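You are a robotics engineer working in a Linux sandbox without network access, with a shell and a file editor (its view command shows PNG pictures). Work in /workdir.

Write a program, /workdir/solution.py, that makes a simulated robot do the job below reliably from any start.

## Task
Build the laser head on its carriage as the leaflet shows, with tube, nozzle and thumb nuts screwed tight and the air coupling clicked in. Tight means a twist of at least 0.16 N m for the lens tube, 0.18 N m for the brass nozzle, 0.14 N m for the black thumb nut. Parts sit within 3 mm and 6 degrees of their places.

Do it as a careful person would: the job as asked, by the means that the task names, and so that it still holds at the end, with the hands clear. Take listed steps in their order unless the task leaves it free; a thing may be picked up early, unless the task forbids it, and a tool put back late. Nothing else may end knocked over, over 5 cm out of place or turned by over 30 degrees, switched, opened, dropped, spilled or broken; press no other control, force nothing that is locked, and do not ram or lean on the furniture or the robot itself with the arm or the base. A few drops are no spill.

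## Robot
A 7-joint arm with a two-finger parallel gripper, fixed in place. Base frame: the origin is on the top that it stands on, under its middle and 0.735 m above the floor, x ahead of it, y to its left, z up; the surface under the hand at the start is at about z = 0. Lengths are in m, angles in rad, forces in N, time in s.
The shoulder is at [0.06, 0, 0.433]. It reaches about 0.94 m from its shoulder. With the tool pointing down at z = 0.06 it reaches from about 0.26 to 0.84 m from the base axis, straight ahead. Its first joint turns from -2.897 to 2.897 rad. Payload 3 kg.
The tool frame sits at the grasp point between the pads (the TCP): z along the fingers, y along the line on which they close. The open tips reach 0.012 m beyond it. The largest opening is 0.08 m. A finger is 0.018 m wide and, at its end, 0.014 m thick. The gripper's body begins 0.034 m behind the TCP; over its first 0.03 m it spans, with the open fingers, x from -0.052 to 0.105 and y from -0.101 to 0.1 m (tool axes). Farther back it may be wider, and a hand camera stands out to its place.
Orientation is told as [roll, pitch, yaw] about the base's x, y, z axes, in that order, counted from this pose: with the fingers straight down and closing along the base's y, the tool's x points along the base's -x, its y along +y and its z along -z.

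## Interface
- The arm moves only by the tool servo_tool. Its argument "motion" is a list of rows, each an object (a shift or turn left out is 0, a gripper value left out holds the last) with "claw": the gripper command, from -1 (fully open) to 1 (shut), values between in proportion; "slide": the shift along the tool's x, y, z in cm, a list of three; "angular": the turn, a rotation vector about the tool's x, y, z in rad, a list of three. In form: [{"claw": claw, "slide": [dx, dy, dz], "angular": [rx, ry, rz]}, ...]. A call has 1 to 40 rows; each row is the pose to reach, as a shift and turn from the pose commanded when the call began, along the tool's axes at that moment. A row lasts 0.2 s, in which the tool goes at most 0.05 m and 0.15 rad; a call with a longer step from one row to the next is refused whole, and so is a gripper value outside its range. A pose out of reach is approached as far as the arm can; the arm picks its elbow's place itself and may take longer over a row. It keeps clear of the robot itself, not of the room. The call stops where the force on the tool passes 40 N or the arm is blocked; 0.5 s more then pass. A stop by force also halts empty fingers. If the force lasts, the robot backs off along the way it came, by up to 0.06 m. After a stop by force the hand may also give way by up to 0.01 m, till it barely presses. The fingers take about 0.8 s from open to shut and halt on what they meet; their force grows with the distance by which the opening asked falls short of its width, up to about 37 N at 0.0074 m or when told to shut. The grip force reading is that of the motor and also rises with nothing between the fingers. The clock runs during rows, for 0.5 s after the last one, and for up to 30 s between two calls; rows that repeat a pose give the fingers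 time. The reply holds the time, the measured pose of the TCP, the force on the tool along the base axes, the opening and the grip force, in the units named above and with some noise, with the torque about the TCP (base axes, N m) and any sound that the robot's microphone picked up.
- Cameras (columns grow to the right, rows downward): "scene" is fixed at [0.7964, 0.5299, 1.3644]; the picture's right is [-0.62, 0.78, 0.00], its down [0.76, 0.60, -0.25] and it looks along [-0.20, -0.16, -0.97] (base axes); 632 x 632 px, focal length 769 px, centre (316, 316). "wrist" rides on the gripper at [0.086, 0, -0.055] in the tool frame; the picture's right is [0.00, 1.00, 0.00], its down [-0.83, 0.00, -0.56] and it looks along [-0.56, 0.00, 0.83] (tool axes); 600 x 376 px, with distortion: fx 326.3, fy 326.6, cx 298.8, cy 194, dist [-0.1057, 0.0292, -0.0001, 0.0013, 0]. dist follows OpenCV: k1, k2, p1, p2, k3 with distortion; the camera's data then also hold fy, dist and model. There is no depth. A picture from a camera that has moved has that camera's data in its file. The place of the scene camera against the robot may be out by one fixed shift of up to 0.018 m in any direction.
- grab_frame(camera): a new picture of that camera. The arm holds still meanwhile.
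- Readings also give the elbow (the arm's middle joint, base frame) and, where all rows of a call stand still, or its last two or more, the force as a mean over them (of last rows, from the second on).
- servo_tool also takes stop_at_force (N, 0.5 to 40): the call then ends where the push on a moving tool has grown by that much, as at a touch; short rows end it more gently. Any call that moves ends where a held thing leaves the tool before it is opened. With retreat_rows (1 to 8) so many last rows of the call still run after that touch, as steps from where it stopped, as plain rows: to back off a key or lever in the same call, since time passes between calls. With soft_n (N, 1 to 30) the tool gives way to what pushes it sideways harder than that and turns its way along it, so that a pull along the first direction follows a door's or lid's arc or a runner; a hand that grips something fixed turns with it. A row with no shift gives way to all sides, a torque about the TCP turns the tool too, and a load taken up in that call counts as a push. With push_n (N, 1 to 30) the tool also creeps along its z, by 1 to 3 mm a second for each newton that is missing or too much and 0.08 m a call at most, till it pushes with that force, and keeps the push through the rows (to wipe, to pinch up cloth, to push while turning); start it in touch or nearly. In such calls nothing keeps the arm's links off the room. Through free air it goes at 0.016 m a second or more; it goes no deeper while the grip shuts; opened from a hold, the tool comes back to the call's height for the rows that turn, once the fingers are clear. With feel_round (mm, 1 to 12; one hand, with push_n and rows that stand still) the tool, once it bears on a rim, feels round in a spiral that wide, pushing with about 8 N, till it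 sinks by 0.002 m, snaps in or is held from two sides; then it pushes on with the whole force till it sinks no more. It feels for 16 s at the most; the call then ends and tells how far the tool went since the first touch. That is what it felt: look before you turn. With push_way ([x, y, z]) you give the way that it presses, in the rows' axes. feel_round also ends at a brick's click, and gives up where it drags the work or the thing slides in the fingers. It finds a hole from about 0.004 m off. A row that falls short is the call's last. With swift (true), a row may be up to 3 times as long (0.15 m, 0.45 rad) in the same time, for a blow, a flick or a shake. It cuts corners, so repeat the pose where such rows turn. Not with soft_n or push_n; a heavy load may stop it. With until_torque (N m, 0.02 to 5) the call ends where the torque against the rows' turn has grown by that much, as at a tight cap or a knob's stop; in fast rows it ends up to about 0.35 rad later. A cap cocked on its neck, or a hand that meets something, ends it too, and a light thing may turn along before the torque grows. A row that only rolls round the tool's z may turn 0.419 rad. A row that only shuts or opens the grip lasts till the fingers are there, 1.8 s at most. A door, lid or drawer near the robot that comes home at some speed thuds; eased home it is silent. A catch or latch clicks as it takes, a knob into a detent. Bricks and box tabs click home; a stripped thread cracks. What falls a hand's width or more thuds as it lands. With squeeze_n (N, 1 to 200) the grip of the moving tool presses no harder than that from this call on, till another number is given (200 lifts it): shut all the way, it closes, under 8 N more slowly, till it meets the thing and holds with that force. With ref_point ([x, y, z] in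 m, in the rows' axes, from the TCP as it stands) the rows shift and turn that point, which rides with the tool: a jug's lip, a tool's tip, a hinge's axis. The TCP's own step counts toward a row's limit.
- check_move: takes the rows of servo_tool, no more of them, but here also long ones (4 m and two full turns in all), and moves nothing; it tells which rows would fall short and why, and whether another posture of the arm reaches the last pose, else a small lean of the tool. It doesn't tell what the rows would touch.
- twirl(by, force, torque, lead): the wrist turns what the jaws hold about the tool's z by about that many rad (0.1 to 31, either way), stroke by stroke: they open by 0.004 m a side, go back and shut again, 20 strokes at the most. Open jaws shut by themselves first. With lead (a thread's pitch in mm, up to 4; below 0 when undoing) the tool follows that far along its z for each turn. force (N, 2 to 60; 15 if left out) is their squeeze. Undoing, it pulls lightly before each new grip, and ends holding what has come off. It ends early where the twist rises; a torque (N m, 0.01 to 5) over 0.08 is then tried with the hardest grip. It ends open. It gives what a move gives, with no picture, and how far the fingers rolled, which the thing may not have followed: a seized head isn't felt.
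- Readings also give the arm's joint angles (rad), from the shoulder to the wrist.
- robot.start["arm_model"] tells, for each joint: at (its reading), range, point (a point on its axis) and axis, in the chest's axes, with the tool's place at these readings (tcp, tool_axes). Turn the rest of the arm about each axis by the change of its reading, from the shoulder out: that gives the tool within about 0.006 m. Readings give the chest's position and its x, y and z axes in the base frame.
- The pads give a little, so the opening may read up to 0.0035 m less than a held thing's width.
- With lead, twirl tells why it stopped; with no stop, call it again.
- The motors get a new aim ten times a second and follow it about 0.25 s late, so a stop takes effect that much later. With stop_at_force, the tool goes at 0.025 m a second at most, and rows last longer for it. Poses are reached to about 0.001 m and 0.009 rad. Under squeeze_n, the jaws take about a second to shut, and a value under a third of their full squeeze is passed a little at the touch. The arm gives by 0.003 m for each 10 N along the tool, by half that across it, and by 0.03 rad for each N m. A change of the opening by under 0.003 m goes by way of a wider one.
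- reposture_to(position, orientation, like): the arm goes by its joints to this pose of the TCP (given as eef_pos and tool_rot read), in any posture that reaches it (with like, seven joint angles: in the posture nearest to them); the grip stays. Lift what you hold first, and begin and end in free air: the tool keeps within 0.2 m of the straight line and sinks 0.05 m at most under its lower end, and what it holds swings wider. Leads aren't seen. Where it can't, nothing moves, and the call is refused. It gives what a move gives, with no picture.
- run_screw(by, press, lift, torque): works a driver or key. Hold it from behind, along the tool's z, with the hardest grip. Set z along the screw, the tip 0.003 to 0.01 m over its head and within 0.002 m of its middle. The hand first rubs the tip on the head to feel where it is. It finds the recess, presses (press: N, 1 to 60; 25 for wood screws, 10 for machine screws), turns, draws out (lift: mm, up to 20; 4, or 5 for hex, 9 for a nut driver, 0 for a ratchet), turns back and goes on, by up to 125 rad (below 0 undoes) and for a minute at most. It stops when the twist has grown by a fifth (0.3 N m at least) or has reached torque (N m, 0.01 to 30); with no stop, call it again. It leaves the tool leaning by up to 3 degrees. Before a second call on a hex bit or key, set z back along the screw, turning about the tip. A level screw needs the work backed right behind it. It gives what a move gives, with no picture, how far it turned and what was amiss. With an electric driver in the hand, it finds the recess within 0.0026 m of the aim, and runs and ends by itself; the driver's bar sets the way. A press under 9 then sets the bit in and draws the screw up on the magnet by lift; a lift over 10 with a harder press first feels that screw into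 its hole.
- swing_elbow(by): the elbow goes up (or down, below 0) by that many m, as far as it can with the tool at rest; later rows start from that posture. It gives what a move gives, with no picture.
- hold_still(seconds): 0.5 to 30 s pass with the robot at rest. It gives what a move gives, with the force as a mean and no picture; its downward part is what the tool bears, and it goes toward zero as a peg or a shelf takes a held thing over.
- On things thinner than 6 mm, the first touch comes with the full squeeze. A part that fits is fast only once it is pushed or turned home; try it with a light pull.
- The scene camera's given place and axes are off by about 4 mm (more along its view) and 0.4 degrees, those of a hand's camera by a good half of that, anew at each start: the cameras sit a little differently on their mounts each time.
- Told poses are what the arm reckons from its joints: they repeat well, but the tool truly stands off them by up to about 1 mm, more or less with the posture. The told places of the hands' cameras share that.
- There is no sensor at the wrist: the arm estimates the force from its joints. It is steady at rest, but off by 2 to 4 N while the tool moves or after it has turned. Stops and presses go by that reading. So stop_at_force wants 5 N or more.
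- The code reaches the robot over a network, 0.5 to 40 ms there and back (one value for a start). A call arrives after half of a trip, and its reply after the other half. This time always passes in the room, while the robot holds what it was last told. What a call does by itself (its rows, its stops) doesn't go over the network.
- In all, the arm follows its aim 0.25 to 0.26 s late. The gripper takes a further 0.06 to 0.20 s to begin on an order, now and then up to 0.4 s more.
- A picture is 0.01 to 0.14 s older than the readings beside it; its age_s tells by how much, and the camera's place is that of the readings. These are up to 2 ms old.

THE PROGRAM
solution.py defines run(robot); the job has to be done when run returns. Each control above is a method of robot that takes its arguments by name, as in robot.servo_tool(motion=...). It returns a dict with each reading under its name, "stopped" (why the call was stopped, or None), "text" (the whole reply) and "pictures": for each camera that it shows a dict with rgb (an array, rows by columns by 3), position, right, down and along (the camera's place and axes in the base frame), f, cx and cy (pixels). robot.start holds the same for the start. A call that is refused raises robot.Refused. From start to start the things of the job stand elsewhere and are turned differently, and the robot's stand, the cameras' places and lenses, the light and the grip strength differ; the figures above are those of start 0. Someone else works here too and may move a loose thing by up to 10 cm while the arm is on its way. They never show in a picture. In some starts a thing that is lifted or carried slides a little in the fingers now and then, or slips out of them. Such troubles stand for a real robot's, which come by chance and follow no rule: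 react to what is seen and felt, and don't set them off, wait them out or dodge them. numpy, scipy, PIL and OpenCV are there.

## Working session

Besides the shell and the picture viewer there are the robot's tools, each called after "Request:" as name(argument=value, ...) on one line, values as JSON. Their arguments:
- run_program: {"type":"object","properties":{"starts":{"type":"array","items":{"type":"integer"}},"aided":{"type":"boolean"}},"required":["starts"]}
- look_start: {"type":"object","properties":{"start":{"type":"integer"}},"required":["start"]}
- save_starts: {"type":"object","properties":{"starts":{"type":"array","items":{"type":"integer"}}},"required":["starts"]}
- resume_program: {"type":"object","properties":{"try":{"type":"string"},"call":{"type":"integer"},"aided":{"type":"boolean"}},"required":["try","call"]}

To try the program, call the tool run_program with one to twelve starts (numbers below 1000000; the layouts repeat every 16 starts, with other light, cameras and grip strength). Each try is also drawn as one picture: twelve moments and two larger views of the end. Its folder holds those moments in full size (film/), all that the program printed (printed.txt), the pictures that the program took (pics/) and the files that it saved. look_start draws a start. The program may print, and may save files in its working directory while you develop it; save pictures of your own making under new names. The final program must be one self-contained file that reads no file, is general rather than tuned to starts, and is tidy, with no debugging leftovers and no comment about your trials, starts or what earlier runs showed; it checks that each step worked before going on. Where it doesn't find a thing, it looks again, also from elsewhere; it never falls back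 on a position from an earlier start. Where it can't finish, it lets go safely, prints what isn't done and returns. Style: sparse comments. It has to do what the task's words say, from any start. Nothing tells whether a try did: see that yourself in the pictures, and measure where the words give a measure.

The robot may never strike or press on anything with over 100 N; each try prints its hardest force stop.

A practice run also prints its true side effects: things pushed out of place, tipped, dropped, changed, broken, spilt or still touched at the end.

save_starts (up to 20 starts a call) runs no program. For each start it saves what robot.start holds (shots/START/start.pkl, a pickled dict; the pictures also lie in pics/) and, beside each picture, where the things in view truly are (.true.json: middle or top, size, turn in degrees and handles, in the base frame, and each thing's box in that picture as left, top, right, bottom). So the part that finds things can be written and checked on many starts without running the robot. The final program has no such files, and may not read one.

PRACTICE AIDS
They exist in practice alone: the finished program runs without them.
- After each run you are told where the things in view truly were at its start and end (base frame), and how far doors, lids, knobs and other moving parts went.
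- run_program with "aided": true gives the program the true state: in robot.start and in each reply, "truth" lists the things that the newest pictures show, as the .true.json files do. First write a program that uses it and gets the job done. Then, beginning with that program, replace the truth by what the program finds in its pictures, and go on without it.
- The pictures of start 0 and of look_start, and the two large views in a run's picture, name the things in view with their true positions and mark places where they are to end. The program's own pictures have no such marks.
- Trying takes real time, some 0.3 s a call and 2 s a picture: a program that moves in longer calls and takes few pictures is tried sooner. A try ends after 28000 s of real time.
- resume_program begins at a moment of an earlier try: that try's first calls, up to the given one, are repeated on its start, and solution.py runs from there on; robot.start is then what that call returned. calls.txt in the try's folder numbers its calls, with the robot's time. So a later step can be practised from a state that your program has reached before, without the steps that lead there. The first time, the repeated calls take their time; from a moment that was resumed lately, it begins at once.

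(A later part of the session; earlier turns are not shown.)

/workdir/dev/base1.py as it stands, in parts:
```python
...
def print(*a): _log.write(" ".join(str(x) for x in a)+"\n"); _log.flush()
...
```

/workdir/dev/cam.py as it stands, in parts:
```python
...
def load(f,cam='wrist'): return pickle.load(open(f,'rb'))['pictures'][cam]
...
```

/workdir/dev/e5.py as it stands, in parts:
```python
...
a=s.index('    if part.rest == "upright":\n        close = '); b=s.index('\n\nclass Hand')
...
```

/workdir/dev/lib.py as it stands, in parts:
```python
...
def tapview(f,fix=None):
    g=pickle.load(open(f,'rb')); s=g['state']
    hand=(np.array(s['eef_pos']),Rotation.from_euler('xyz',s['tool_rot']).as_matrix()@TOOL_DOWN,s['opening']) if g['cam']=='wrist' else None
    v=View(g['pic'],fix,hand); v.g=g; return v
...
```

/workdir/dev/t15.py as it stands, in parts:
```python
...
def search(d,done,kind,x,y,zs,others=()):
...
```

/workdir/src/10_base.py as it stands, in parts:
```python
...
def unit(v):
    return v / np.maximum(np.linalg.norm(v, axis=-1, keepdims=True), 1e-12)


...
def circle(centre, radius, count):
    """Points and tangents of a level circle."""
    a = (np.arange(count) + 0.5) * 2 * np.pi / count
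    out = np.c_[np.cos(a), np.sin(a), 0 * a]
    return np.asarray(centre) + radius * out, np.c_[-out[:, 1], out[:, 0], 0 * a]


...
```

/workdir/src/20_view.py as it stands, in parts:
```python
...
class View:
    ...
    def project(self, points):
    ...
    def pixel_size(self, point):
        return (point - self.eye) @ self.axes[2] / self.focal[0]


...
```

```bash
cd /workdir/runs; grep -E '^  #(159|16[0-9]|17[0-9]|18[0-9]|19[0-9]|23[0-7]) ' 042_start1017/log.txt | cut -c1-420 | sed 's/, /,/g' | head -50
```

```text
  #159 servo 9 {'stop_at_force': 5.0} 425.7 [0.3336,0.2912,0.0767] [-0.003,0.0,-3.108] F [0.7,-0.4,0.3] o 0.0231 30.3 q [0.5,0.0,2.6,-0.0,0.0,-2.3] ["stopped in row 8: the force on the tool changed by as much as was asked; the commanded pose now lies on the row's line,as far along as the tool got"]
  #160 twirl 0 {'by': 31,'lead': 1.0,'force': 15,'torque': 0.25200000000000006} 490.2 [0.3338,0.2913,0.0732] [0.002,0.005,-1.897] F [0.3,-3.3,5.0] o 0.0374 0.0 q [0.6,-0.2,2.5,1.1,0.1,1.9] ['fingers rolled: 20.769','strokes: 7']
  #161 servo 1  491.0 [0.3326,0.2911,0.0734] [0.002,-0.003,-1.897] F [2.5,-2.2,4.4] o 0.0374 0.0 q [0.6,-0.3,2.5,1.1,0.2,1.9] 
  #162 twirl 0 {'by': 31,'lead': 1.0,'force': 28,'torque': 0.25200000000000006} 552.0 [0.3339,0.2912,0.0702] [0.002,0.005,-1.909] F [1.9,-3.7,6.5] o 0.0361 0.1 q [0.6,-0.2,2.5,1.1,0.1,1.9] ['fingers rolled: 15.708','strokes: 6']
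  #163 servo 1  552.7 [0.3314,0.2916,0.0703] [0.002,-0.004,-1.908] F [1.5,-3.0,5.1] o 0.0361 0.0 q [0.6,-0.2,2.5,1.1,0.1,1.9] 
  #164 twirl 0 {'by': 31,'lead': 1.0,'force': 28,'torque': 0.25200000000000006} 614.6 [0.3328,0.2898,0.0701] [-0.007,-0.003,-2.327] F [0.8,-2.2,7.0] o 0.0367 0.1 q [0.9,-0.8,2.5,1.6,0.6,2.1] ['fingers rolled: 6.318','strokes: 8']
  #165 servo 1  615.3 [0.3328,0.2898,0.0701] [-0.007,-0.003,-2.327] F [1.2,-2.1,7.0] o 0.0367 0.0 q [0.9,-0.8,2.5,1.6,0.6,2.1] 
  #166 twirl 0 {'by': 31,'lead': 1.0,'force': 28,'torque': 0.22400000000000003} 643.4 [0.3328,0.2898,0.0699] [-0.009,0.002,-2.341] F [1.7,-2.5,6.0] o 0.0227 29.7 q [0.9,-0.8,2.5,1.6,0.6,2.1] ['fingers rolled: 0.035','strokes: 5','stopped: the arm has no room for the strokes']
  #167 servo 1  644.3 [0.3328,0.2897,0.0698] [-0.01,0.002,-2.339] F [2.7,-2.7,5.1] o 0.0307 0.1 q [0.9,-0.8,2.5,1.6,0.6,2.1] 
  #168 servo 1  645.0 [0.3328,0.2897,0.0698] [-0.01,0.002,-2.339] F [2.8,-2.9,4.4] o 0.0307 0.1 q [0.9,-0.8,2.5,1.6,0.6,2.1] 
  #169 twirl 0 {'by': 31,'lead': 1.0,'force': 28,'torque': 0.196} 675.1 [0.3327,0.2897,0.0696] [-0.009,0.003,-2.346] F [-1.2,-3.1,5.1] o 0.0227 29.8 q [0.9,-0.8,2.5,1.6,0.6,2.1] ['fingers rolled: 0.035','strokes: 5','stopped: the arm has no room for the strokes']
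  #170 servo 1  676.2 [0.3327,0.2898,0.0693] [-0.01,0.005,-2.346] F [-1.2,-3.4,4.5] o 0.0307 0.0 q [0.9,-0.8,2.5,1.6,0.6,2.1] 
  #171 servo 1  676.9 [0.3327,0.2898,0.0693] [-0.01,0.005,-2.346] F [-1.1,-3.3,4.7] o 0.0307 0.1 q [0.9,-0.8,2.5,1.6,0.6,2.1] 
  #172 twirl 0 {'by': 31,'lead': 1.0,'force': 28,'torque': 0.196} 708.1 [0.3326,0.2898,0.069] [-0.011,0.007,-2.351] F [0.8,-3.5,6.2] o 0.0227 29.7 q [0.9,-0.8,2.5,1.6,0.6,2.1] ['fingers rolled: 0.035','strokes: 5','stopped: the arm has no room for the strokes']
  #173 servo 1  709.5 [0.3326,0.2897,0.069] [-0.011,0.007,-2.351] F [0.9,-2.7,5.2] o 0.0307 0.0 q [0.9,-0.8,2.5,1.6,0.6,2.1] 
  #174 servo 4  710.3 [0.3326,0.2897,0.069] [-0.011,0.007,-2.351] F [1.1,-2.4,5.8] o 0.0307 0.1 q [0.9,-0.8,2.5,1.6,0.6,2.1] ['out of reach,approached as far as the arm can: row 1 (row 1: joint 7 at its end (1 is at the shoulder); short by 0.005 m and 0.017 rad)']
  #175 servo 1  711.2 [0.3326,0.2898,0.0689] [-0.01,0.007,-2.353] F [1.5,-1.7,5.7] o 0.0227 27.0 q [0.9,-0.8,2.5,1.6,0.6,2.1] 
  #176 servo 8  712.1 [0.3326,0.2898,0.0689] [-0.01,0.007,-2.353] F [1.5,-1.9,5.8] o 0.0227 26.5 q [0.9,-0.8,2.5,1.6,0.6,2.1] ['out of reach,approached as far as the arm can: row 2 (row 2: joint 7 at its end (1 is at the shoulder); short by 0.004 m and 0.017 rad)']
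  #177 servo 7 {'stop_at_force': 5} 713.0 [0.3326,0.2898,0.069] [-0.01,0.007,-2.353] F [-0.2,0.0,0.2] o 0.0227 26.9 q [0.9,-0.8,2.5,1.6,0.6,2.1] ['out of reach,approached as far as the arm can: row 2 (row 2: joint 7 at its end (1 is at the shoulder); short by 0.003 m and 0.017 rad)']
  #178 servo 5  713.7 [0.3326,0.2898,0.069] [-0.01,0.007,-2.353] F [0.0,0.0,0.0] o 0.0227 27.4 q [0.9,-0.8,2.5,1.6,0.6,2.1] ['out of reach,approached as far as the arm can: row 1 (row 1: joint 7 at its end (1 is at the shoulder); short by 0.004 m and 0.017 rad)']
  #179 servo 4  714.4 [0.3325,0.2898,0.069] [-0.01,0.007,-2.353] F [-0.2,-0.2,0.0] o 0.0227 27.3 q [0.9,-0.8,2.5,1.6,0.6,2.1] ['out of reach,approached as far as the arm can: row 1 (row 1: joint 7 at its end (1 is at the shoulder); short by 0.005 m and 0.017 rad)']
  #180 servo 1  715.1 [0.3326,0.2898,0.069] [-0.01,0.007,-2.353] F [-0.2,-0.1,0.0] o 0.0227 27.2 q [0.9,-0.8,2.5,1.6,0.6,2.1] 
  #181 servo 8  716.0 [0.3326,0.2898,0.069] [-0.01,0.007,-2.353] F [-0.3,-0.1,0.1] o 0.0227 27.1 q [0.9,-0.8,2.5,1.6,0.6,2.1] ['out of reach,approached as far as the arm can: row 2 (row 2: joint 7 at its end (1 is at the shoulder); short by 0.004 m and 0.017 rad)']
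  #182 servo 7 {'stop_at_force': 5} 717.0 [0.3325,0.2898,0.069] [-0.01,0.007,-2.353] F [0.1,0.2,0.2] o 0.0227 27.2 q [0.9,-0.8,2.5,1.6,0.6,2.1] ['out of reach,approached as far as the arm can: row 2 (row 2: joint 7 at its end (1 is at the shoulder); short by 0.003 m and 0.017 rad)']
  #183 servo 5  717.7 [0.3326,0.2898,0.069] [-0.01,0.007,-2.353] F [0.0,0.2,0.3] o 0.0227 27.5 q [0.9,-0.8,2.5,1.6,0.6,2.1] ['out of reach,approached as far as the arm can: row 1 (row 1: joint 7 at its end (1 is at the shoulder); short by 0.004 m and 0.017 rad)']
  #184 servo 1  724.8 [0.3325,0.2897,0.0689] [-0.01,0.009,-2.351] F [0.2,0.8,0.8] o 0.0317 0.0 q [0.9,-0.8,2.5,1.6,0.6,2.1] 
  #185 repos 0  727.0 [0.2476,0.2789,0.1873] [-0.002,0.105,-1.225] F [0.3,0.8,-3.8] o 0.0317 0.0 q [-0.0,-0.0,2.9,0.5,0.2,1.8] 
  #186 repos 0  728.2 [0.2692,0.3747,0.2383] [0.004,0.096,-1.159] F [0.8,0.8,-1.8] o 0.0317 0.0 q [0.0,0.0,2.7,0.2,0.4,2.0] 
  #187 repos 0  729.1 [0.2818,0.4158,0.2168] [0.004,0.044,-0.86] F [-0.4,1.3,-0.8] o 0.0317 0.0 q [0.2,0.0,2.5,0.1,0.4,1.9] 
  #188 repos 0  730.4 [0.2934,0.3913,0.1031] [-0.002,-0.004,-0.728] F [0.1,0.9,-1.4] o 0.0317 0.0 q [0.5,-0.0,2.5,0.0,0.2,1.8] 
  #189 repos 0  736.5 [0.3165,0.3775,0.0955] [-0.004,0.005,-3.035] F [-0.4,2.4,-4.9] o 0.0317 0.1 q [0.5,-0.0,2.5,0.0,0.1,-2.3] 
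  #190 repos 0  737.5 [0.3521,0.318,0.0922] [0.0,0.004,3.072] F [-0.5,1.3,-7.0] o 0.0317 0.1 q [0.5,-0.0,2.5,0.1,0.1,-2.3] 
  #191 repos 0  739.3 [0.3322,0.2908,0.0977] [-0.002,0.0,-2.512] F [-3.0,2.2,-5.3] o 0.0317 0.0 q [0.4,0.0,2.7,-0.0,0.1,-2.9] 
  #192 servo 10 {'stop_at_force': 8} 741.8 [0.3329,0.2912,0.0585] [-0.002,0.0,-2.513] F [2.2,1.5,-1.5] o 0.0317 0.0 q [0.6,0.0,2.6,-0.0,-0.0,-2.9] 
  #193 servo 1 {'squeeze_n': 30} 742.7 [0.3331,0.291,0.0586] [-0.002,0.0,-2.513] F [1.8,-0.8,-2.3] o 0.0286 29.9 q [0.6,0.0,2.6,-0.0,-0.0,-2.9] 
  #194 servo 1  743.9 [0.3325,0.2912,0.0586] [-0.002,0.0,-2.513] F [2.3,1.2,-0.1] o 0.0316 0.0 q [0.6,0.0,2.6,-0.0,-0.0,-2.9] 
  #195 servo 6  745.6 [0.3323,0.2914,0.0976] [-0.002,0.0,-2.513] F [2.6,0.1,-1.3] o 0.0316 0.2 q [0.4,0.0,2.7,-0.1,0.1,-2.9] 
  #196 servo 1  746.3 [0.3324,0.2915,0.0975] [-0.002,0.0,-2.513] F [2.6,0.0,-0.6] o 0.0316 0.1 q [0.4,0.0,2.7,-0.1,0.1,-2.9] 
  #197 servo 1  747.2 [0.3324,0.2915,0.0975] [-0.002,0.0,-2.513] F [2.9,-0.3,-1.1] o 0.0137 0.0 q [0.4,0.0,2.7,-0.1,0.1,-2.9] 
  #198 servo 1  748.0 [0.3336,0.2912,0.095] [-0.002,0.0,-2.513] F [1.5,-0.4,-1.2] o 0.0137 0.1 q [0.4,0.0,2.6,-0.1,0.0,-2.9] 
  #199 servo 5 {'stop_at_force': 5} 749.5 [0.3337,0.2914,0.0858] [-0.002,0.0,-2.513] F [1.4,2.1,0.3] o 0.0137 0.0 q [0.5,0.0,2.6,-0.1,0.0,-2.9] 
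  #230 servo 9 {'stop_at_force': 5.0} 984.1 [0.3344,0.291,0.0763] [-0.002,0.0,-3.112] F [0.4,-0.8,-1.2] o 0.0227 29.7 q [0.5,0.0,2.6,-0.0,0.0,-2.3] ["stopped in row 8: the force on the tool changed by as much as was asked; the commanded pose now lies on the row's line,as far along as the tool got"]
  #231 twirl 0 {'by': 31,'lead': 1.0,'force': 15,'torque': 0.25200000000000006} 1047.0 [0.3339,0.291,0.0717] [-0.003,0.002,-1.899] F [0.3,-2.8,5.7] o 0.0359 0.1 q [0.6,-0.2,2.5,1.1,0.1,1.9] ['fingers rolled: 20.769','strokes: 7']
  #232 servo 1  1047.7 [0.3333,0.2912,0.0719] [-0.003,0.002,-1.899] F [0.4,-4.5,6.5] o 0.0359 0.0 q [0.6,-0.2,2.5,1.1,0.2,1.9] 
  #233 twirl 0 {'by': 31,'lead': 1.0,'force': 28,'torque': 0.25200000000000006} 1106.8 [0.3338,0.2907,0.0701] [-0.005,0.009,-1.91] F [0.6,-4.5,4.7] o 0.0357 0.1 q [0.6,-0.2,2.5,1.1,0.1,1.9] ['fingers rolled: 15.708','strokes: 6']
  #234 servo 1  1107.5 [0.3328,0.2915,0.0699] [0.003,-0.002,-1.91] F [-0.8,-4.4,4.6] o 0.0357 0.0 q [0.6,-0.2,2.5,1.1,0.1,1.9] 
  #235 twirl 0 {'by': 31,'lead': 1.0,'force': 28,'torque': 0.25200000000000006} 1167.6 [0.3339,0.2907,0.0694] [0.002,-0.002,-2.304] F [1.6,-2.6,4.6] o 0.0361 0.0 q [0.9,-0.8,2.5,1.6,0.6,2.1] ['fingers rolled: 9.442','strokes: 7']
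  #236 servo 1  1168.3 [0.3321,0.2914,0.0694] [0.002,-0.002,-2.302] F [1.4,-4.8,4.9] o 0.0361 0.0 q [0.9,-0.8,2.5,1.6,0.6,2.1] 
  #237 twirl 0 {'by': 31,'lead': 1.0,'force': 28,'torque': 0.25200000000000006} 1189.4 [0.333,0.2907,0.0692] [0.0,0.0,0.458] F [-0.4,-2.5,1.5] o 0.0367 0.1 q [0.7,-0.6,2.5,1.4,0.4,-0.7] ['fingers rolled: 0.297','strokes: 2','stopped: the twist at the wrist rose to the torque asked for']
```

```bash
cd /workdir/runs; grep -h "twirl" 0[234]*/log.txt | grep -o "'stopped: [^']*'" | sort | uniq -c | sort -rn | cut -c1-260; grep -l "no room" 0*/log.txt; grep -h "twirl" 0[234]*/log.txt | wc -l;  grep "twirl" 0[234]*/log.txt | python -c "
import sys,re,collections
c=collections.Counter()
for l in sys.stdin:
    q=eval(re.search(r' q (\[[^]]*\])',l).group(1))
    if abs(q[1])>0.45: c[l.split('/')[0]]+=1
print(c)"
```

```text
    166 'stopped: the twist at the wrist rose to the torque asked for'
      4 'stopped: the force on the tool passed its limit at 40 N (the readings are from after the stop); the commanded pose is now the measured one'
      3 'stopped: the arm has no room for the strokes'
      1 'stopped: the jaws are shut, and hold nothing'
      1 'stopped: the grip shut on nothing'
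      1 'stopped: it has come off its thread and is still held'
042_start1017/log.txt
441
Counter({'042_start1017': 8, '042_start1011': 6, '029_start51': 5, '021_start19': 4, '037_start205': 4, '037_start221': 4, '037_start237': 4, '025_start53': 2, '036_start205': 2, '021_start22': 1, '021_start31': 1, '025_start54': 1, '042_start1006': 1, '042_start1007': 1})
```

```bash
cd /workdir/runs; sed -n '/STEP right spacer/,/STEP left wheel/p' 042_start1001/log.txt | grep -vE '^  #[0-9]+ servo' | sed -E 's/\{.position.: \[([-0-9.]{5})[0-9]*, ([-0-9.]{5})[0-9]*, ([-0-9.]{5}).*\]\}/\1 \2 \3/' | cut -c1-190 | uniq | head -90
```

```text
STEP right spacer call 71
  grip spacer [-0.2899  0.2389  0.0137] upright tw 130 tilt 0.00 open 0.028 then 0.00
  REFUSED reposture_to -0.28 0.238 0.068 it found no way there; nothing moved
  #73 repos 0  163.1 [0.0108, 0.4467, 0.0806] [0.0, -0.002, -2.258] F [-1.1, 1.2, 0.6] o 0.0281 0.1 q [0.6, 0.0, 2.5, -0.1, 0.1, -2.3] 
  REFUSED reposture_to -0.28 0.238 0.068 it found no way there; nothing moved
  #74 repos 0  164.5 [-0.1658, 0.3731, 0.0736] [0.002, -0.002, -1.859] F [-1.5, -0.5, 1.1] o 0.0281 0.2 q [0.6, 0.0, 2.5, -0.2, 0.1, -2.2] 
  REFUSED reposture_to -0.28 0.238 0.068 it found no way there; nothing moved
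  REFUSED reposture_to -0.28 0.238 0.077 it found no way there; nothing moved
  REFUSED reposture_to -0.23 0.311 0.075 it found no way there; nothing moved
  REFUSED reposture_to -0.20 0.344 0.074 it found no way there; nothing moved
  REFUSED reposture_to -0.28 0.238 0.097 it found no way there; nothing moved
  REFUSED reposture_to -0.23 0.312 0.085 it found no way there; nothing moved
  REFUSED reposture_to -0.20 0.344 0.079 it found no way there; nothing moved
  REFUSED reposture_to -0.28 0.238 0.122 it found no way there; nothing moved
  REFUSED reposture_to -0.23 0.313 0.109 it found no way there; nothing moved
  REFUSED reposture_to -0.20 0.345 0.103 it found no way there; nothing moved
  ! travel Trouble a move ended early (out of reach)
  grip spacer [-0.2899  0.2389  0.0137] upright tw -50 tilt 0.00 open 0.028 then 0.00
  REFUSED reposture_to -0.28 0.238 0.068 it found no way there; nothing moved
  REFUSED reposture_to -0.23 0.312 0.082 it found no way there; nothing moved
  REFUSED reposture_to -0.20 0.345 0.089 it found no way there; nothing moved
  REFUSED reposture_to -0.28 0.238 0.077 it found no way there; nothing moved
  REFUSED reposture_to -0.23 0.312 0.086 it found no way there; nothing moved
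  REFUSED reposture_to -0.20 0.345 0.091 it found no way there; nothing moved
  REFUSED reposture_to -0.28 0.238 0.097 it found no way there; nothing moved
  REFUSED reposture_to -0.23 0.312 0.096 it found no way there; nothing moved
  REFUSED reposture_to -0.20 0.345 0.096 it found no way there; nothing moved
  REFUSED reposture_to -0.28 0.238 0.122 it found no way there; nothing moved
  REFUSED reposture_to -0.23 0.313 0.109 it found no way there; nothing moved
  REFUSED reposture_to -0.20 0.345 0.103 it found no way there; nothing moved
  ! travel Trouble a move ended early (out of reach)
  grip spacer [-0.2899  0.2389  0.0159] upright tw 118 tilt -0.35 open 0.028 then -0.35
  REFUSED reposture_to -0.28 0.257 0.099 it found no way there; nothing moved
  REFUSED reposture_to -0.21 0.331 0.094 it found no way there; nothing moved
  #76 repos 0  170.7 [-0.1895, 0.3574, 0.0953] [0.04, -0.063, -1.82] F [-1.2, 0.4, -0.8] o 0.0281 0.0 q [0.5, 0.1, 2.5, -0.1, 0.2, -2.2] 
  REFUSED reposture_to -0.21 0.331 0.094 it found no way there; nothing moved
  REFUSED reposture_to -0.28 0.257 0.079 it found no way there; nothing moved
  REFUSED reposture_to -0.23 0.316 0.085 it found no way there; nothing moved
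  #77 repos 0  171.8 [-0.2109, 0.3387, 0.0892] [0.056, -0.12, -1.791] F [-3.0, 0.6, 0.0] o 0.0281 0.2 q [0.5, 0.1, 2.5, 0.1, 0.3, -2.3] 
  REFUSED reposture_to -0.23 0.316 0.085 it found no way there; nothing moved
  REFUSED reposture_to -0.28 0.257 0.067 it found no way there; nothing moved
  REFUSED reposture_to -0.24 0.303 0.077 it found no way there; nothing moved
  REFUSED reposture_to -0.22 0.322 0.083 it found no way there; nothing moved
  REFUSED reposture_to -0.28 0.261 0.079 it found no way there; nothing moved
  REFUSED reposture_to -0.24 0.305 0.083 it found no way there; nothing moved
  REFUSED reposture_to -0.22 0.323 0.085 it found no way there; nothing moved
  ! travel Trouble a move ended early (out of reach)
  grip spacer [-0.2899  0.2389  0.0159] upright tw -62 tilt 0.35 open 0.028 then 0.35
  REFUSED reposture_to -0.28 0.257 0.067 it found no way there; nothing moved
  REFUSED reposture_to -0.24 0.303 0.077 it found no way there; nothing moved
  REFUSED reposture_to -0.22 0.322 0.083 it found no way there; nothing moved
  REFUSED reposture_to -0.28 0.257 0.079 it found no way there; nothing moved
  REFUSED reposture_to -0.24 0.303 0.083 it found no way there; nothing moved
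  REFUSED reposture_to -0.22 0.322 0.085 it found no way there; nothing moved
  REFUSED reposture_to -0.28 0.261 0.079 it found no way there; nothing moved
  REFUSED reposture_to -0.24 0.305 0.083 it found no way there; nothing moved
  REFUSED reposture_to -0.22 0.323 0.085 it found no way there; nothing moved
  REFUSED reposture_to -0.28 0.269 0.099 it found no way there; nothing moved
  REFUSED reposture_to -0.24 0.309 0.092 it found no way there; nothing moved
  REFUSED reposture_to -0.22 0.325 0.090 it found no way there; nothing moved
  ! travel Trouble a move ended early (out of reach)
  grip spacer [-0.2899  0.2389  0.0172] upright tw 130 tilt -0.62 open 0.028 then -0.62
  REFUSED reposture_to -0.29 0.270 0.064 it found no way there; nothing moved
  #78 repos 0  178.5 [-0.2435, 0.3134, 0.0701] [0.108, -0.354, -1.658] F [-0.8, 0.9, 2.1] o 0.0281 0.0 q [0.6, 0.1, 2.3, 0.2, 0.6, -2.6] 
  REFUSED reposture_to -0.29 0.270 0.064 it found no way there; nothing moved
  #79 repos 0  179.5 [-0.2658, 0.2943, 0.0649] [0.085, -0.487, -1.572] F [-1.8, 1.3, -0.8] o 0.0281 0.0 q [0.7, 0.1, 2.2, 0.3, 0.7, -2.7] 
  REFUSED reposture_to -0.29 0.270 0.064 it found no way there; nothing moved
  REFUSED reposture_to -0.29 0.270 0.079 it found no way there; nothing moved
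  REFUSED reposture_to -0.27 0.283 0.071 it found no way there; nothing moved
  #80 repos 0  180.4 [-0.2709, 0.2891, 0.0684] [0.071, -0.518, -1.551] F [0.7, -0.2, 0.4] o 0.0281 0.1 q [0.7, 0.2, 2.2, 0.3, 0.8, -2.7] 
  REFUSED reposture_to -0.27 0.283 0.071 it found no way there; nothing moved
  #81 repos 0  181.4 [-0.2942, 0.284, 0.0802] [0.0, -0.621, -1.468] F [-3.0, -0.8, 0.5] o 0.0281 0.1 q [0.7, 0.1, 2.1, 0.4, 0.9, -2.8] 
  #83 picture wrist right spacer
  saw nut(-0.073 0.153 t0.59 v0.04) nut(-0.049 0.153 t0.51 v-0.04)
  REFUSED reposture_to -0.27 0.227 0.142 it found no way there; nothing moved
  REFUSED reposture_to -0.26 0.314 0.115 it found no way there; nothing moved
  REFUSED reposture_to -0.26 0.302 0.100 it found no way there; nothing moved
  REFUSED reposture_to -0.27 0.227 0.164 it found no way there; nothing moved
  REFUSED reposture_to -0.26 0.310 0.126 it found no way there; nothing moved
  REFUSED reposture_to -0.26 0.299 0.106 it found no way there; nothing moved
  REFUSED reposture_to -0.27 0.221 0.164 it found no way there; nothing moved
  REFUSED reposture_to -0.26 0.307 0.127 it found no way there; nothing moved
  REFUSED reposture_to -0.26 0.298 0.107 it found no way there; nothing moved
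  REFUSED reposture_to -0.27 0.227 0.234 it found no way there; nothing moved
  REFUSED reposture_to -0.26 0.291 0.166 it found no way there; nothing moved
  REFUSED reposture_to -0.26 0.287 0.129 it found no way there; nothing moved
  ! travel Trouble a move ended early (out of reach)
  #86 repos 0  189.9 [-0.1892, 0.3129, 0.1425] [0.004, 0.301, -1.686] F [-2.8, -0.2, 0.1] o 0.0799 0.0 q [0.3, -0.1, 2.6, -1.5, 0.2, -0.9] 
  #87 picture wrist right spacer
  saw 
```

```bash
cd /workdir/dev; cat > t52.py <<'EOF'
from lib import *
ims=[]
for d,n,pts in (('042_start1001',24,[(-0.290,0.239),(-0.277,0.262),(0.107,-0.322)]),('042_start1001',38,[(0.518,0.338),(0.491,0.296),(0.472,-0.083),(0.426,0.242)])):
    cal=pickle.load(open(f'../runs/{d}/cal.pkl','rb')); v=tapview(f'../runs/{d}/g{n:04d}.pkl',cal['fix']); im=v.rgb.copy()
    for p in pts:
        p=np.r_[p,0.005]; cv2.circle(im,tuple(v.project(p).astype(int).tolist()),14,(255,255,0),1); print(n,p,'elev %.0f'%np.degrees(np.arcsin(unit(v.eye-p)[2])),'grain %.2f'%(v.pixel_size(p)*1000))
    ims.append(im)
cv2.imwrite('../v/a.png',np.hstack(ims)[...,::-1])
EOF
python t52.py; cd ../runs; grep -B1 -A0 -m3 "grip.*\[-0\.2" 042_start1017/log.txt | cut -c1-200; grep -n "(-0\.2[0-9][0-9] " 042_start1017/log.txt | cut -c1-250 | head -5; cat ../dev/ev.py | head -40
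```

```text
24 [-0.29   0.239  0.005] elev 8 grain 1.42
24 [-0.277  0.262  0.005] elev 8 grain 1.37
24 [ 0.107 -0.322  0.005] elev 9 grain 1.10
38 [0.518 0.338 0.005] elev 5 grain 1.37
38 [0.491 0.296 0.005] elev 6 grain 1.25
38 [ 0.472 -0.083  0.005] elev 12 grain 0.75
38 [0.426 0.242 0.005] elev 7 grain 1.01
"""usage: ev.py OUT [dark level] : detector against the truth on saved pictures"""
import os; os.environ['OMP_NUM_THREADS']=os.environ['OPENBLAS_NUM_THREADS']='1'
from lib import *
from multiprocessing import Pool
cv2.setNumThreads(1)
DARK=float(sys.argv[2]) if len(sys.argv)>2 else 0
def level_at(v,p):
    px=v.project(circle(at_height(p,0),0.03,16)[0]); g=((v.rgb[...,1]/255.)**2.2).astype(np.float32)
    return float(np.median(sample(cv2.blur(g,(5,5)),px[None])))
def one(d):
    out=[]; names=[s.name for s in STEPS]; rng=np.random.default_rng(0); seen_tags={}
    try: job=offline(d,0)
    except Exception as e: return []
    for f in sorted(glob.glob('/workdir/'+d+'/g*.pkl')):
        g=pickle.load(open(f,'rb'))
        if g['cam']!='wrist' or not g['truth'] or os.path.exists(f.replace('/g0','/h0')): continue
        tag=g['tag']; seen_tags[tag]=seen_tags.get(tag,0)+1
        if seen_tags[tag]>(1 if tag else 3) and not (d.endswith('205') and tag=='pointer' and seen_tags[tag]<4): continue
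        if tag and tag not in names: continue
        if DARK and (tag in ('',) and seen_tags[tag]>1 or int(f[-8:-4])%4): continue
        done=names.index(tag) if tag else 0
        job.ground.fitted=[]
        for step in STEPS[:done]: job.centre=job.ground.spot(step.xy,0); job.ground.fitted.append(job.part_at(step,step.seat))
        s=g['state']; hand=(np.array(s['eef_pos']),Rotation.from_euler('xyz',s['tool_rot']).as_matrix()@TOOL_DOWN,s['opening'])
        v=View(g['pic'],job.arm.fix,hand)
        if DARK:
            lin=(g['pic']['rgb']/255.)**2.2; lv=np.median(lin[...,1])
            k=min(1,DARK/lv); noise=cv2.GaussianBlur(rng.normal(0,3.0,lin.shape),(0,0),0.6)*np.sqrt(1-k**0.9)
            v=View(dict(g['pic'],rgb=np.clip(np.round((lin*k)**(1/2.2)*255+noise),0,255).astype(np.uint8)),job.arm.fix,hand)
        truth=[(NAMES[t['name']],np.array(t['centre']),t['tilt'],t['yaw']) for t in g['truth'] if t['name'] in NAMES]
        found=find_parts(v,job.ground,False); used=set()
        for kind,c,tilt,yaw in truth:
            if tilt>5 or abs(c[2]-SHAPES[kind].height/2)>0.003: 
                used|={i for i,p in enumerate(found) if apart(p.middle,c)<0.03}; continue
            m=[i for i,p in enumerate(found) if p.kind==kind and p.rest=='upright' and apart(p.middle,c)<0.006]; used|=set(m)
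            t=Part(kind,c,turn_z(np.radians(yaw)))
            if (c-v.eye)@v.axes[2]<0.05 or t.shown(v,job.ground.hidden)<0.97: continue
            p=found[m[0]] if m else None
            out.append(('T',f[14:],kind,float(v.pixel_size(c)),level_at(v,c),p.trust if p else 0,p.share if p else 0,p.likeness if p else 0,apart(p.middle,c) if p else np.nan,tuple(c)))
        out+=[('F',f[14:],p.kind+('' if p.rest=='upright' else '/'+p.rest),p.grain,level_at(v,p.middle),p.trust,p.share,p.likeness,min([apart(p.middle,t[1]) for t in truth],default=1),tuple(p.middle)) for i,p in enumerate(found) if i not in used]
```

View /workdir/v/a.png

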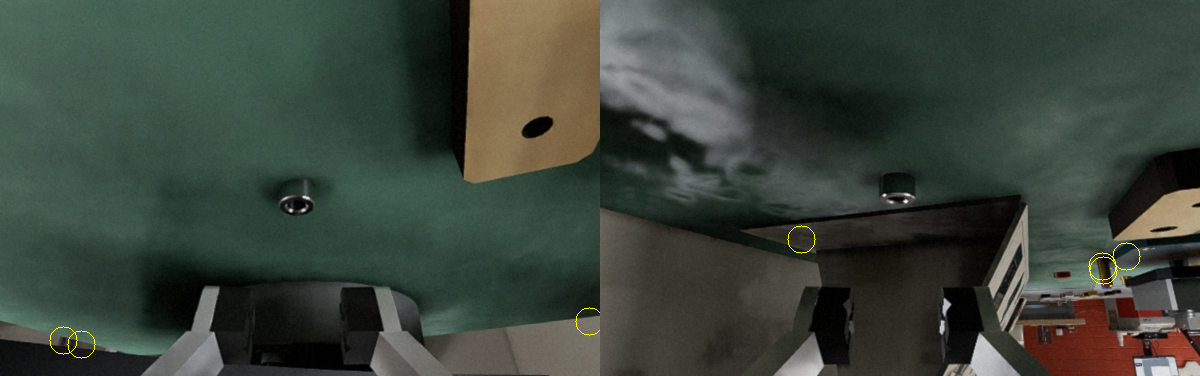

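```bash
cd /workdir; sed -n 1,95p src/20_view.py; grep -n "STUDS\b.*=\|^BOSS\|SLOT.*=" src/*.py | head
```

```text
# ---------------------------------------------------------------- pictures

def lift_shade(light):
    """Brightens, and smooths the grain of, whatever stands on bench in deep shade."""
    red, green, blue = np.moveaxis(np.log(cv2.GaussianBlur(light, (0, 0), 2) + 1e-4), -1, 0)
    bench = ((green > red + 0.25) & (green > blue + 0.2)).astype(np.float32)
    lack, weight = (cv2.GaussianBlur(image, (0, 0), 20) for image in ((np.log(0.06) - green) * bench, bench))
    gain = np.exp(np.clip(lack / np.maximum(weight, 0.35), 0, 3))[..., None]
    return light + (gain - 1) * cv2.GaussianBlur(light, (0, 0), 0.9)


class View:
    """A picture with its camera; `fix` is the shift and turn that correct the camera's told place."""

    def __init__(self, picture, fix=None, hand=None):
        self.rgb = picture["rgb"]
        self.size = np.array(self.rgb.shape[1::-1])
        self.focal = np.array([picture["f"], picture.get("fy", picture["f"])])
        self.centre = np.array([picture["cx"], picture["cy"]])
        self.dist = np.array(picture.get("dist", np.zeros(5)), float)
        self.told_eye = np.array(picture["position"], float)
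        u, _, vt = np.linalg.svd(np.array([picture["right"], picture["down"], picture["along"]], float))
        self.told_axes = u @ vt
        self.light = lift_shade(cv2.GaussianBlur((self.rgb.astype(np.float32) / 255) ** 2.2, (0, 0), 0.6))
        self.correct(np.zeros(6) if fix is None else fix)
        self.clear = np.ones(self.rgb.shape[:2], np.uint8)
        if hand is not None:
            self.mask_fingers(*hand)

    def correct(self, fix):
        self.eye = self.told_eye + fix[:3] @ self.told_axes
        self.axes = turn(fix[3:6]) @ self.told_axes

    def mask_fingers(self, tcp, axes, opening):
        sections = [(0.0135, 0.0105, 0.0155), (-0.011, 0.0105, 0.0165), (-0.034, 0.012, 0.029)]
        for side in (-1, 1):
            rings = [[[x, side * (opening / 2 + y), z] for x in (-wide, wide) for y in (-0.002, thick)]
                     for z, wide, thick in sections]
            for a, b in zip(rings, rings[1:]):
                hull = cv2.convexHull(self.project(tcp + np.array(a + b) @ axes.T).astype(np.int32))
                cv2.fillConvexPoly(self.clear, hull, 0)

    def project(self, points):
        c = (np.asarray(points, float) - self.eye) @ self.axes.T
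        depth = np.maximum(c[..., 2], 1e-3)
        x, y = np.clip(c[..., 0] / depth, -3, 3), np.clip(c[..., 1] / depth, -3, 3)
        k1, k2, p1, p2, k3 = self.dist
        r2 = x * x + y * y
        gain = 1 + r2 * (k1 + r2 * (k2 + r2 * k3))
        u = x * gain + 2 * p1 * x * y + p2 * (r2 + 2 * x * x)
        v = y * gain + 2 * p2 * x * y + p1 * (r2 + 2 * y * y)
        return np.stack([u, v], -1) * self.focal + self.centre

    def shows(self, pixels, border=3):
        inside = ((pixels >= border) & (pixels < self.size - border)).all(-1)
        u, v = np.moveaxis(np.clip(pixels, 0, self.size - 1).astype(int), -1, 0)
        return inside & (self.clear[v, u] > 0)

    def pixel_size(self, point):
        return (point - self.eye) @ self.axes[2] / self.focal[0]


def sample(image, pixels):
    pixels = pixels.astype(np.float32)
    return cv2.remap(image, pixels[..., 0], pixels[..., 1], cv2.INTER_LINEAR, borderMode=cv2.BORDER_REPLICATE)


def edge_profiles(view, points, tangents, reach):
    """Contrast across projected model edges, from -reach to reach pixels."""
    pixels = view.project(points)
    way = unit(view.project(points + 1e-4 * tangents) - pixels)
    normal = np.c_[-way[:, 1], way[:, 0]]
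    steps = np.arange(-reach - 1.0, reach + 1.01, 0.5)
    line = pixels[:, None] + steps[None, :, None] * normal[:, None]
    values = sum(sample(view.light, line + k * way[:, None]) for k in (-1, 0, 1)) / 3
    rise = np.linalg.norm(values[:, 2:] - values[:, :-2], axis=-1)
    return pixels, normal, steps[1:-1], rise, rise / (np.linalg.norm(values[:, 1:-1], axis=-1) + 0.04)


def match_edges(view, points, tangents, reach):
    """For each model point the picture's edge beside it, and how clear that is."""
    pixels, normal, steps, rise, contrast = edge_profiles(view, points, tangents, reach)
    peaks = (rise[:, 1:-1] >= rise[:, :-2]) & (rise[:, 1:-1] > rise[:, 2:])
    merit = peaks * np.sqrt(contrast[:, 1:-1]) * np.exp(-0.5 * (steps[1:-1] / (0.7 * reach)) ** 2)
    rows, best = np.arange(len(points)), merit.argmax(1) + 1
    a, b, c = (rise[rows, best + k] for k in (-1, 0, 1))
    offset = steps[best] + 0.25 * np.clip((a - c) / np.minimum(a - 2 * b + c, -1e-9), -1, 1)
    weight = np.clip((contrast[rows, best] - 0.025) / 0.09, 0, 1) * (merit.max(1) > 0) * view.shows(pixels)
    return pixels + offset[:, None] * normal, normal, weight


def fit_edges(views, outline, place, start, spread, reaches):
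    """Moves a model till its edges lie on those of the views.

src/30_carriage.py:8:STUDS = [(-0.038, -0.034), (0.038, -0.034)]
src/30_carriage.py:9:SLOT, BOSS, POINTER_HOLE, AIR_HOLE = (-0.044, 0.026), (0.0, 0.026), (0.044, 0.039), (0.044, 0.013)
```

```bash
cd /workdir/runs; sed -n '/STEP mirror slide/,/STEP lens tube/p' 042_start1008/log.txt | sed 's/, /,/g' | grep -v "repos" | cut -c1-300 | head -60
```

```text
STEP mirror slide call 211
  grip slide [0.8646 0.255  0.033 ] upright tw -31 tilt -0.62 open 0.042 then -0.62
  #212 servo 1  749.8 [0.4359,0.0972,0.1141] [0.003,-0.004,0.871] F [-1.0,-1.3,1.3] o 0.0418 0.0 q [0.4,0.0,2.7,-0.0,0.1,-0.6] 
  #214 servo 5  754.5 [0.8333,0.2624,0.078] [0.0,-0.619,-0.229] F [0.7,-2.7,1.6] o 0.0418 0.1 q [1.3,-0.1,1.1,-0.8,0.3,1.3] 
  #215 picture wrist mirror slide
  saw slide(0.865 0.254 t1.16 v1.08)
  #216 servo 4  757.4 [0.8424,0.2591,0.0655] [-0.002,-0.618,-0.244] F [-0.1,-1.4,1.4] o 0.0418 0.0 q [1.3,-0.1,1.0,-0.8,0.4,1.3] 
  #217 servo 10 {'stop_at_force': 8} 759.9 [0.8649,0.2536,0.0334] [0.0,-0.618,-0.244] F [0.9,1.1,2.3] o 0.0418 0.1 q [1.6,-0.0,0.5,-0.6,0.5,1.1] 
  #218 servo 1 {'squeeze_n': 30} 761.7 [0.8646,0.2542,0.0338] [0.002,-0.617,-0.251] F [0.5,0.5,3.1] o 0.0296 26.5 q [1.6,-0.0,0.5,-0.7,0.5,1.1] 
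TOOK slide [0.8648 0.2539 0.018 ] [ 8.9035 -0.     13.0554] open 0.0296 []
PUT slide -0.62
  #219 servo 8  764.0 [0.8649,0.2534,0.1834] [0.002,-0.617,-0.251] F [-0.1,-1.6,-0.5] o 0.0296 26.5 q [1.1,0.0,1.1,-0.7,0.5,1.2] 
  #221 servo 4  767.2 [0.7208,0.2555,0.0489] [0.004,-0.621,0.096] F [-0.7,0.2,-1.0] o 0.0296 26.2 q [1.2,-0.5,1.6,-0.9,-0.3,1.4] 
  #222 servo 11 {'stop_at_force': 5.0} 769.9 [0.721,0.2556,0.0336] [0.004,-0.621,0.094] F [-1.5,1.3,0.5] o 0.0296 26.5 q [1.2,-0.5,1.6,-0.8,-0.3,1.4] ["stopped in row 11: the force on the tool changed by as much as was asked; the commanded pose now lies on the row's line,as far along as the tool got
  #223 servo 1  770.8 [0.721,0.2556,0.0335] [0.004,-0.621,0.094] F [-1.6,1.8,0.2] o 0.0435 0.1 q [1.2,-0.5,1.6,-0.8,-0.3,1.4] 
  #224 servo 4  772.1 [0.6892,0.2519,0.0787] [-0.004,-0.618,0.103] F [0.2,-1.0,0.3] o 0.0435 0.1 q [1.1,-0.6,1.8,-0.8,-0.3,1.4] 
  grip slide [0.7213 0.2557 0.033 ] upright tw -16 tilt 0.00 open 0.042 then 0.00
  #226 picture wrist mirror slide
  saw slide(0.720 0.255 t1.01 v0.96) nozzle(0.653 0.178 t0.82 v1.50) ring(0.720 0.128 t1.15 v1.50)
  #227 servo 4  778.8 [0.7199,0.2551,0.0726] [0.004,0.0,0.101] F [0.3,0.7,1.3] o 0.0435 0.0 q [1.0,0.0,1.4,-0.0,0.7,0.3] 
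  #228 servo 10 {'stop_at_force': 8} 781.3 [0.7202,0.255,0.0328] [0.006,0.0,0.101] F [-1.0,0.0,-1.0] o 0.0435 0.1 q [1.1,0.0,1.4,-0.0,0.7,0.3] 
  #229 servo 1 {'squeeze_n': 30} 783.2 [0.7202,0.255,0.0328] [0.006,-0.001,0.101] F [-1.2,-0.1,-1.1] o 0.0294 27.1 q [1.1,0.0,1.4,-0.0,0.7,0.3] 
TOOK slide [0.72   0.2553 0.018 ] [ 0.1459  0.     14.8013] open 0.0294 []
  #230 servo 5  784.7 [0.7199,0.2548,0.0978] [0.006,0.0,0.101] F [1.6,-2.9,-2.4] o 0.0294 26.4 q [1.0,0.0,1.5,-0.0,0.7,0.3] 
  #232 picture wrist mirror slide
HOLD slide [ 2.  -0.1  0. ] 0.46 true []
  #233 servo 5 {'stop_at_force': 5} 788.6 [0.5249,0.1093,0.0975] [0.003,0.0,-0.002] F [-1.0,0.6,2.1] o 0.0294 26.5 q [0.5,-0.0,2.4,0.0,0.2,0.2] 
  #234 servo 16 {'stop_at_force': 5.0} 790.9 [0.5258,0.1094,0.0868] [0.003,-0.002,0.0] F [2.9,-1.6,-2.1] o 0.0294 27.0 q [0.6,-0.0,2.4,0.0,0.2,0.2] ["stopped in row 9: the force on the tool changed by as much as was asked; the commanded pose now lies on the row's line,as far along as the tool got"]
  #235 servo 4 {'push_n': 6,'feel_round': 4} 797.4 [0.5247,0.1104,0.0774] [-0.002,-0.009,-0.008] F [0.8,-3.0,-1.6] o 0.0294 27.1 q [0.6,-0.0,2.4,0.0,0.2,0.2] ['the tool went since the first touch: [-0.0009,0.0009,-0.0001]','stopped in row 4: it sank and bears again,or is held from two sides; the com
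  #236 servo 4 {'push_n': 6,'feel_round': 4} 814.5 [0.5246,0.1095,0.0767] [-0.004,-0.007,0.0] F [3.6,-1.8,1.6] o 0.0294 26.5 q [0.6,-0.0,2.4,0.0,0.2,0.2] ['the tool went since the first touch: [-0.0002,-0.0007,-0.0006]']
  #237 servo 6  816.2 [0.5228,0.1092,0.1081] [0.004,0.003,0.0] F [-0.4,-0.8,-1.5] o 0.0294 26.3 q [0.5,-0.0,2.4,0.0,0.2,0.2] 
  ! insert Trouble the mirror slide did not go in
PUT slide 0.0
  #239 servo 4  819.2 [0.6011,0.2857,0.0484] [-0.002,0.002,0.353] F [1.4,0.1,-1.7] o 0.0294 26.3 q [0.9,0.0,1.9,-0.0,0.4,0.2] 
  #240 servo 11 {'stop_at_force': 5.0} 821.8 [0.6014,0.2856,0.0346] [-0.002,0.002,0.353] F [-0.8,-1.5,0.1] o 0.0294 26.6 q [0.9,0.0,1.8,-0.0,0.4,0.2] ["stopped in row 10: the force on the tool changed by as much as was asked; the commanded pose now lies on the row's line,as far along as the tool got
  #241 servo 1  822.7 [0.6014,0.2856,0.0345] [-0.002,0.002,0.353] F [-1.1,-1.7,-0.4] o 0.0433 0.1 q [0.9,0.0,1.8,-0.0,0.4,0.2] 
  #242 servo 4  824.0 [0.601,0.2856,0.0888] [-0.002,0.002,0.353] F [-2.6,-1.9,-0.9] o 0.0433 0.0 q [0.8,0.0,1.9,-0.0,0.5,0.2] 
  grip slide [0.6012 0.2855 0.033 ] upright tw -8 tilt 0.00 open 0.042 then 0.00
  #244 picture wrist mirror slide
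  saw nozzle(0.653 0.178 t1.26 v1.50) slide(0.601 0.285 t1.03 v0.98) ring(0.719 0.128 t0.75 v1.50)
  #245 servo 4  829.1 [0.6015,0.2856,0.073] [-0.002,0.004,0.373] F [-1.4,-3.1,0.2] o 0.0433 0.0 q [0.8,0.0,1.9,-0.0,0.4,0.1] 
  #246 servo 10 {'stop_at_force': 8} 831.6 [0.6011,0.2855,0.0334] [-0.002,0.004,0.373] F [1.7,0.7,1.2] o 0.0433 0.0 q [0.9,0.0,1.8,-0.0,0.4,0.1] 
  #247 servo 1 {'squeeze_n': 30} 833.0 [0.6011,0.2854,0.0334] [-0.002,0.002,0.382] F [1.4,1.7,0.5] o 0.0294 27.9 q [0.9,0.0,1.8,-0.0,0.4,0.1] 
TOOK slide [0.6012 0.2852 0.018 ] [-0.0441 -0.     15.4004] open 0.0294 []
  #248 servo 4  834.4 [0.6008,0.2853,0.0837] [-0.002,0.004,0.382] F [2.3,1.1,-2.4] o 0.0294 28.3 q [0.8,0.0,1.9,-0.0,0.5,0.1] 
  #250 picture wrist mirror slide
HOLD slide [-1.  -0.6 -0. ] 0.56 true []
  #251 servo 5 {'stop_at_force': 5} 837.5 [0.524,0.1099,0.0987] [-0.003,0.0,-0.002] F [-0.1,0.1,-0.2] o 0.0294 27.8 q [0.5,-0.0,2.4,-0.0,0.2,0.2] 
  #252 servo 16 {'stop_at_force': 5.0} 839.5 [0.5244,0.1098,0.0916] [-0.001,0.0,0.0] F [-1.4,-1.0,0.0] o 0.0294 27.7 q [0.5,-0.0,2.4,-0.0,0.2,0.2] ["stopped in row 7: the force on the tool changed by as much as was asked; the commanded pose now lies on the row's line,as far along as the tool got"]
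  #253 servo 4 {'push_n': 6,'feel_round': 4} 843.4 [0.5243,0.1096,0.0753] [-0.003,0.002,0.017] F [-0.6,-0.3,1.2] o 0.0294 27.9 q [0.6,-0.0,2.4,-0.0,0.2,0.2] ['the tool went since the first touch: [-0.0001,-0.0003,-0.0162]','stopped in row 4: it sank and bears again,or is held from two sides; the com
IN mirror slide [ -0.5  -0.7 -41.9] 0.042
  #254 servo 1  844.5 [0.5243,0.1096,0.0752] [-0.003,0.004,0.017] F [0.2,0.0,-0.7] o 0.0374 0.2 q [0.6,-0.0,2.4,-0.0,0.2,0.2] 
FAST mirror slide True
  #255 servo 5  846.1 [0.5246,0.1097,0.112] [-0.003,0.002,0.017] F [0.3,0.2,-0.7] o 0.0374 0.0 q [0.5,0.0,2.4,-0.0,0.2,0.2] 
  #256 servo 1  848.6 [0.5247,0.1098,0.112] [-0.003,0.002,0.017] F [-0.2,0.4,-0.1] o 0.0105 0.1 q [0.5,0.0,2.4,-0.0,0.2,0.2] 
  #257 servo 1  849.9 [0.5258,0.1099,0.112] [-0.003,0.002,0.017] F [-0.1,0.1,0.6] o 0.0082 0.0 q [0.5,0.0,2.4,-0.0,0.2,0.2] 
  #258 servo 7 {'stop_at_force': 5} 852.3 [0.5249,0.1097,0.0945] [-0.002,0.002,0.017] F [-1.0,-1.1,-1.7] o 0.0014 0.0 q [0.5,0.0,2.4,-0.0,0.2,0.2] 
  #259 servo 7 {'stop_at_force': 5.0} 854.0 [0.5259,0.1101,0.0904] [-0.002,0.002,0.017] F [-0.4,1.4,1.5] o 0.0014 0.1 q [0.6,0.0,2.4,-0.0,0.2,0.2] ["stopped in row 6: the force on the tool changed by as much as was asked; the commanded pose now lies on the row's line,as far along as the tool got"]
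  #260 servo 4  855.3 [0.5253,0.109,0.1161] [-0.002,0.0,0.017] F [2.7,1.0,-0.4] o 0.0014 0.0 q [0.5,0.0,2.4,-0.0,0.2,0.2] 
FOOT mirror slide 0.4
```

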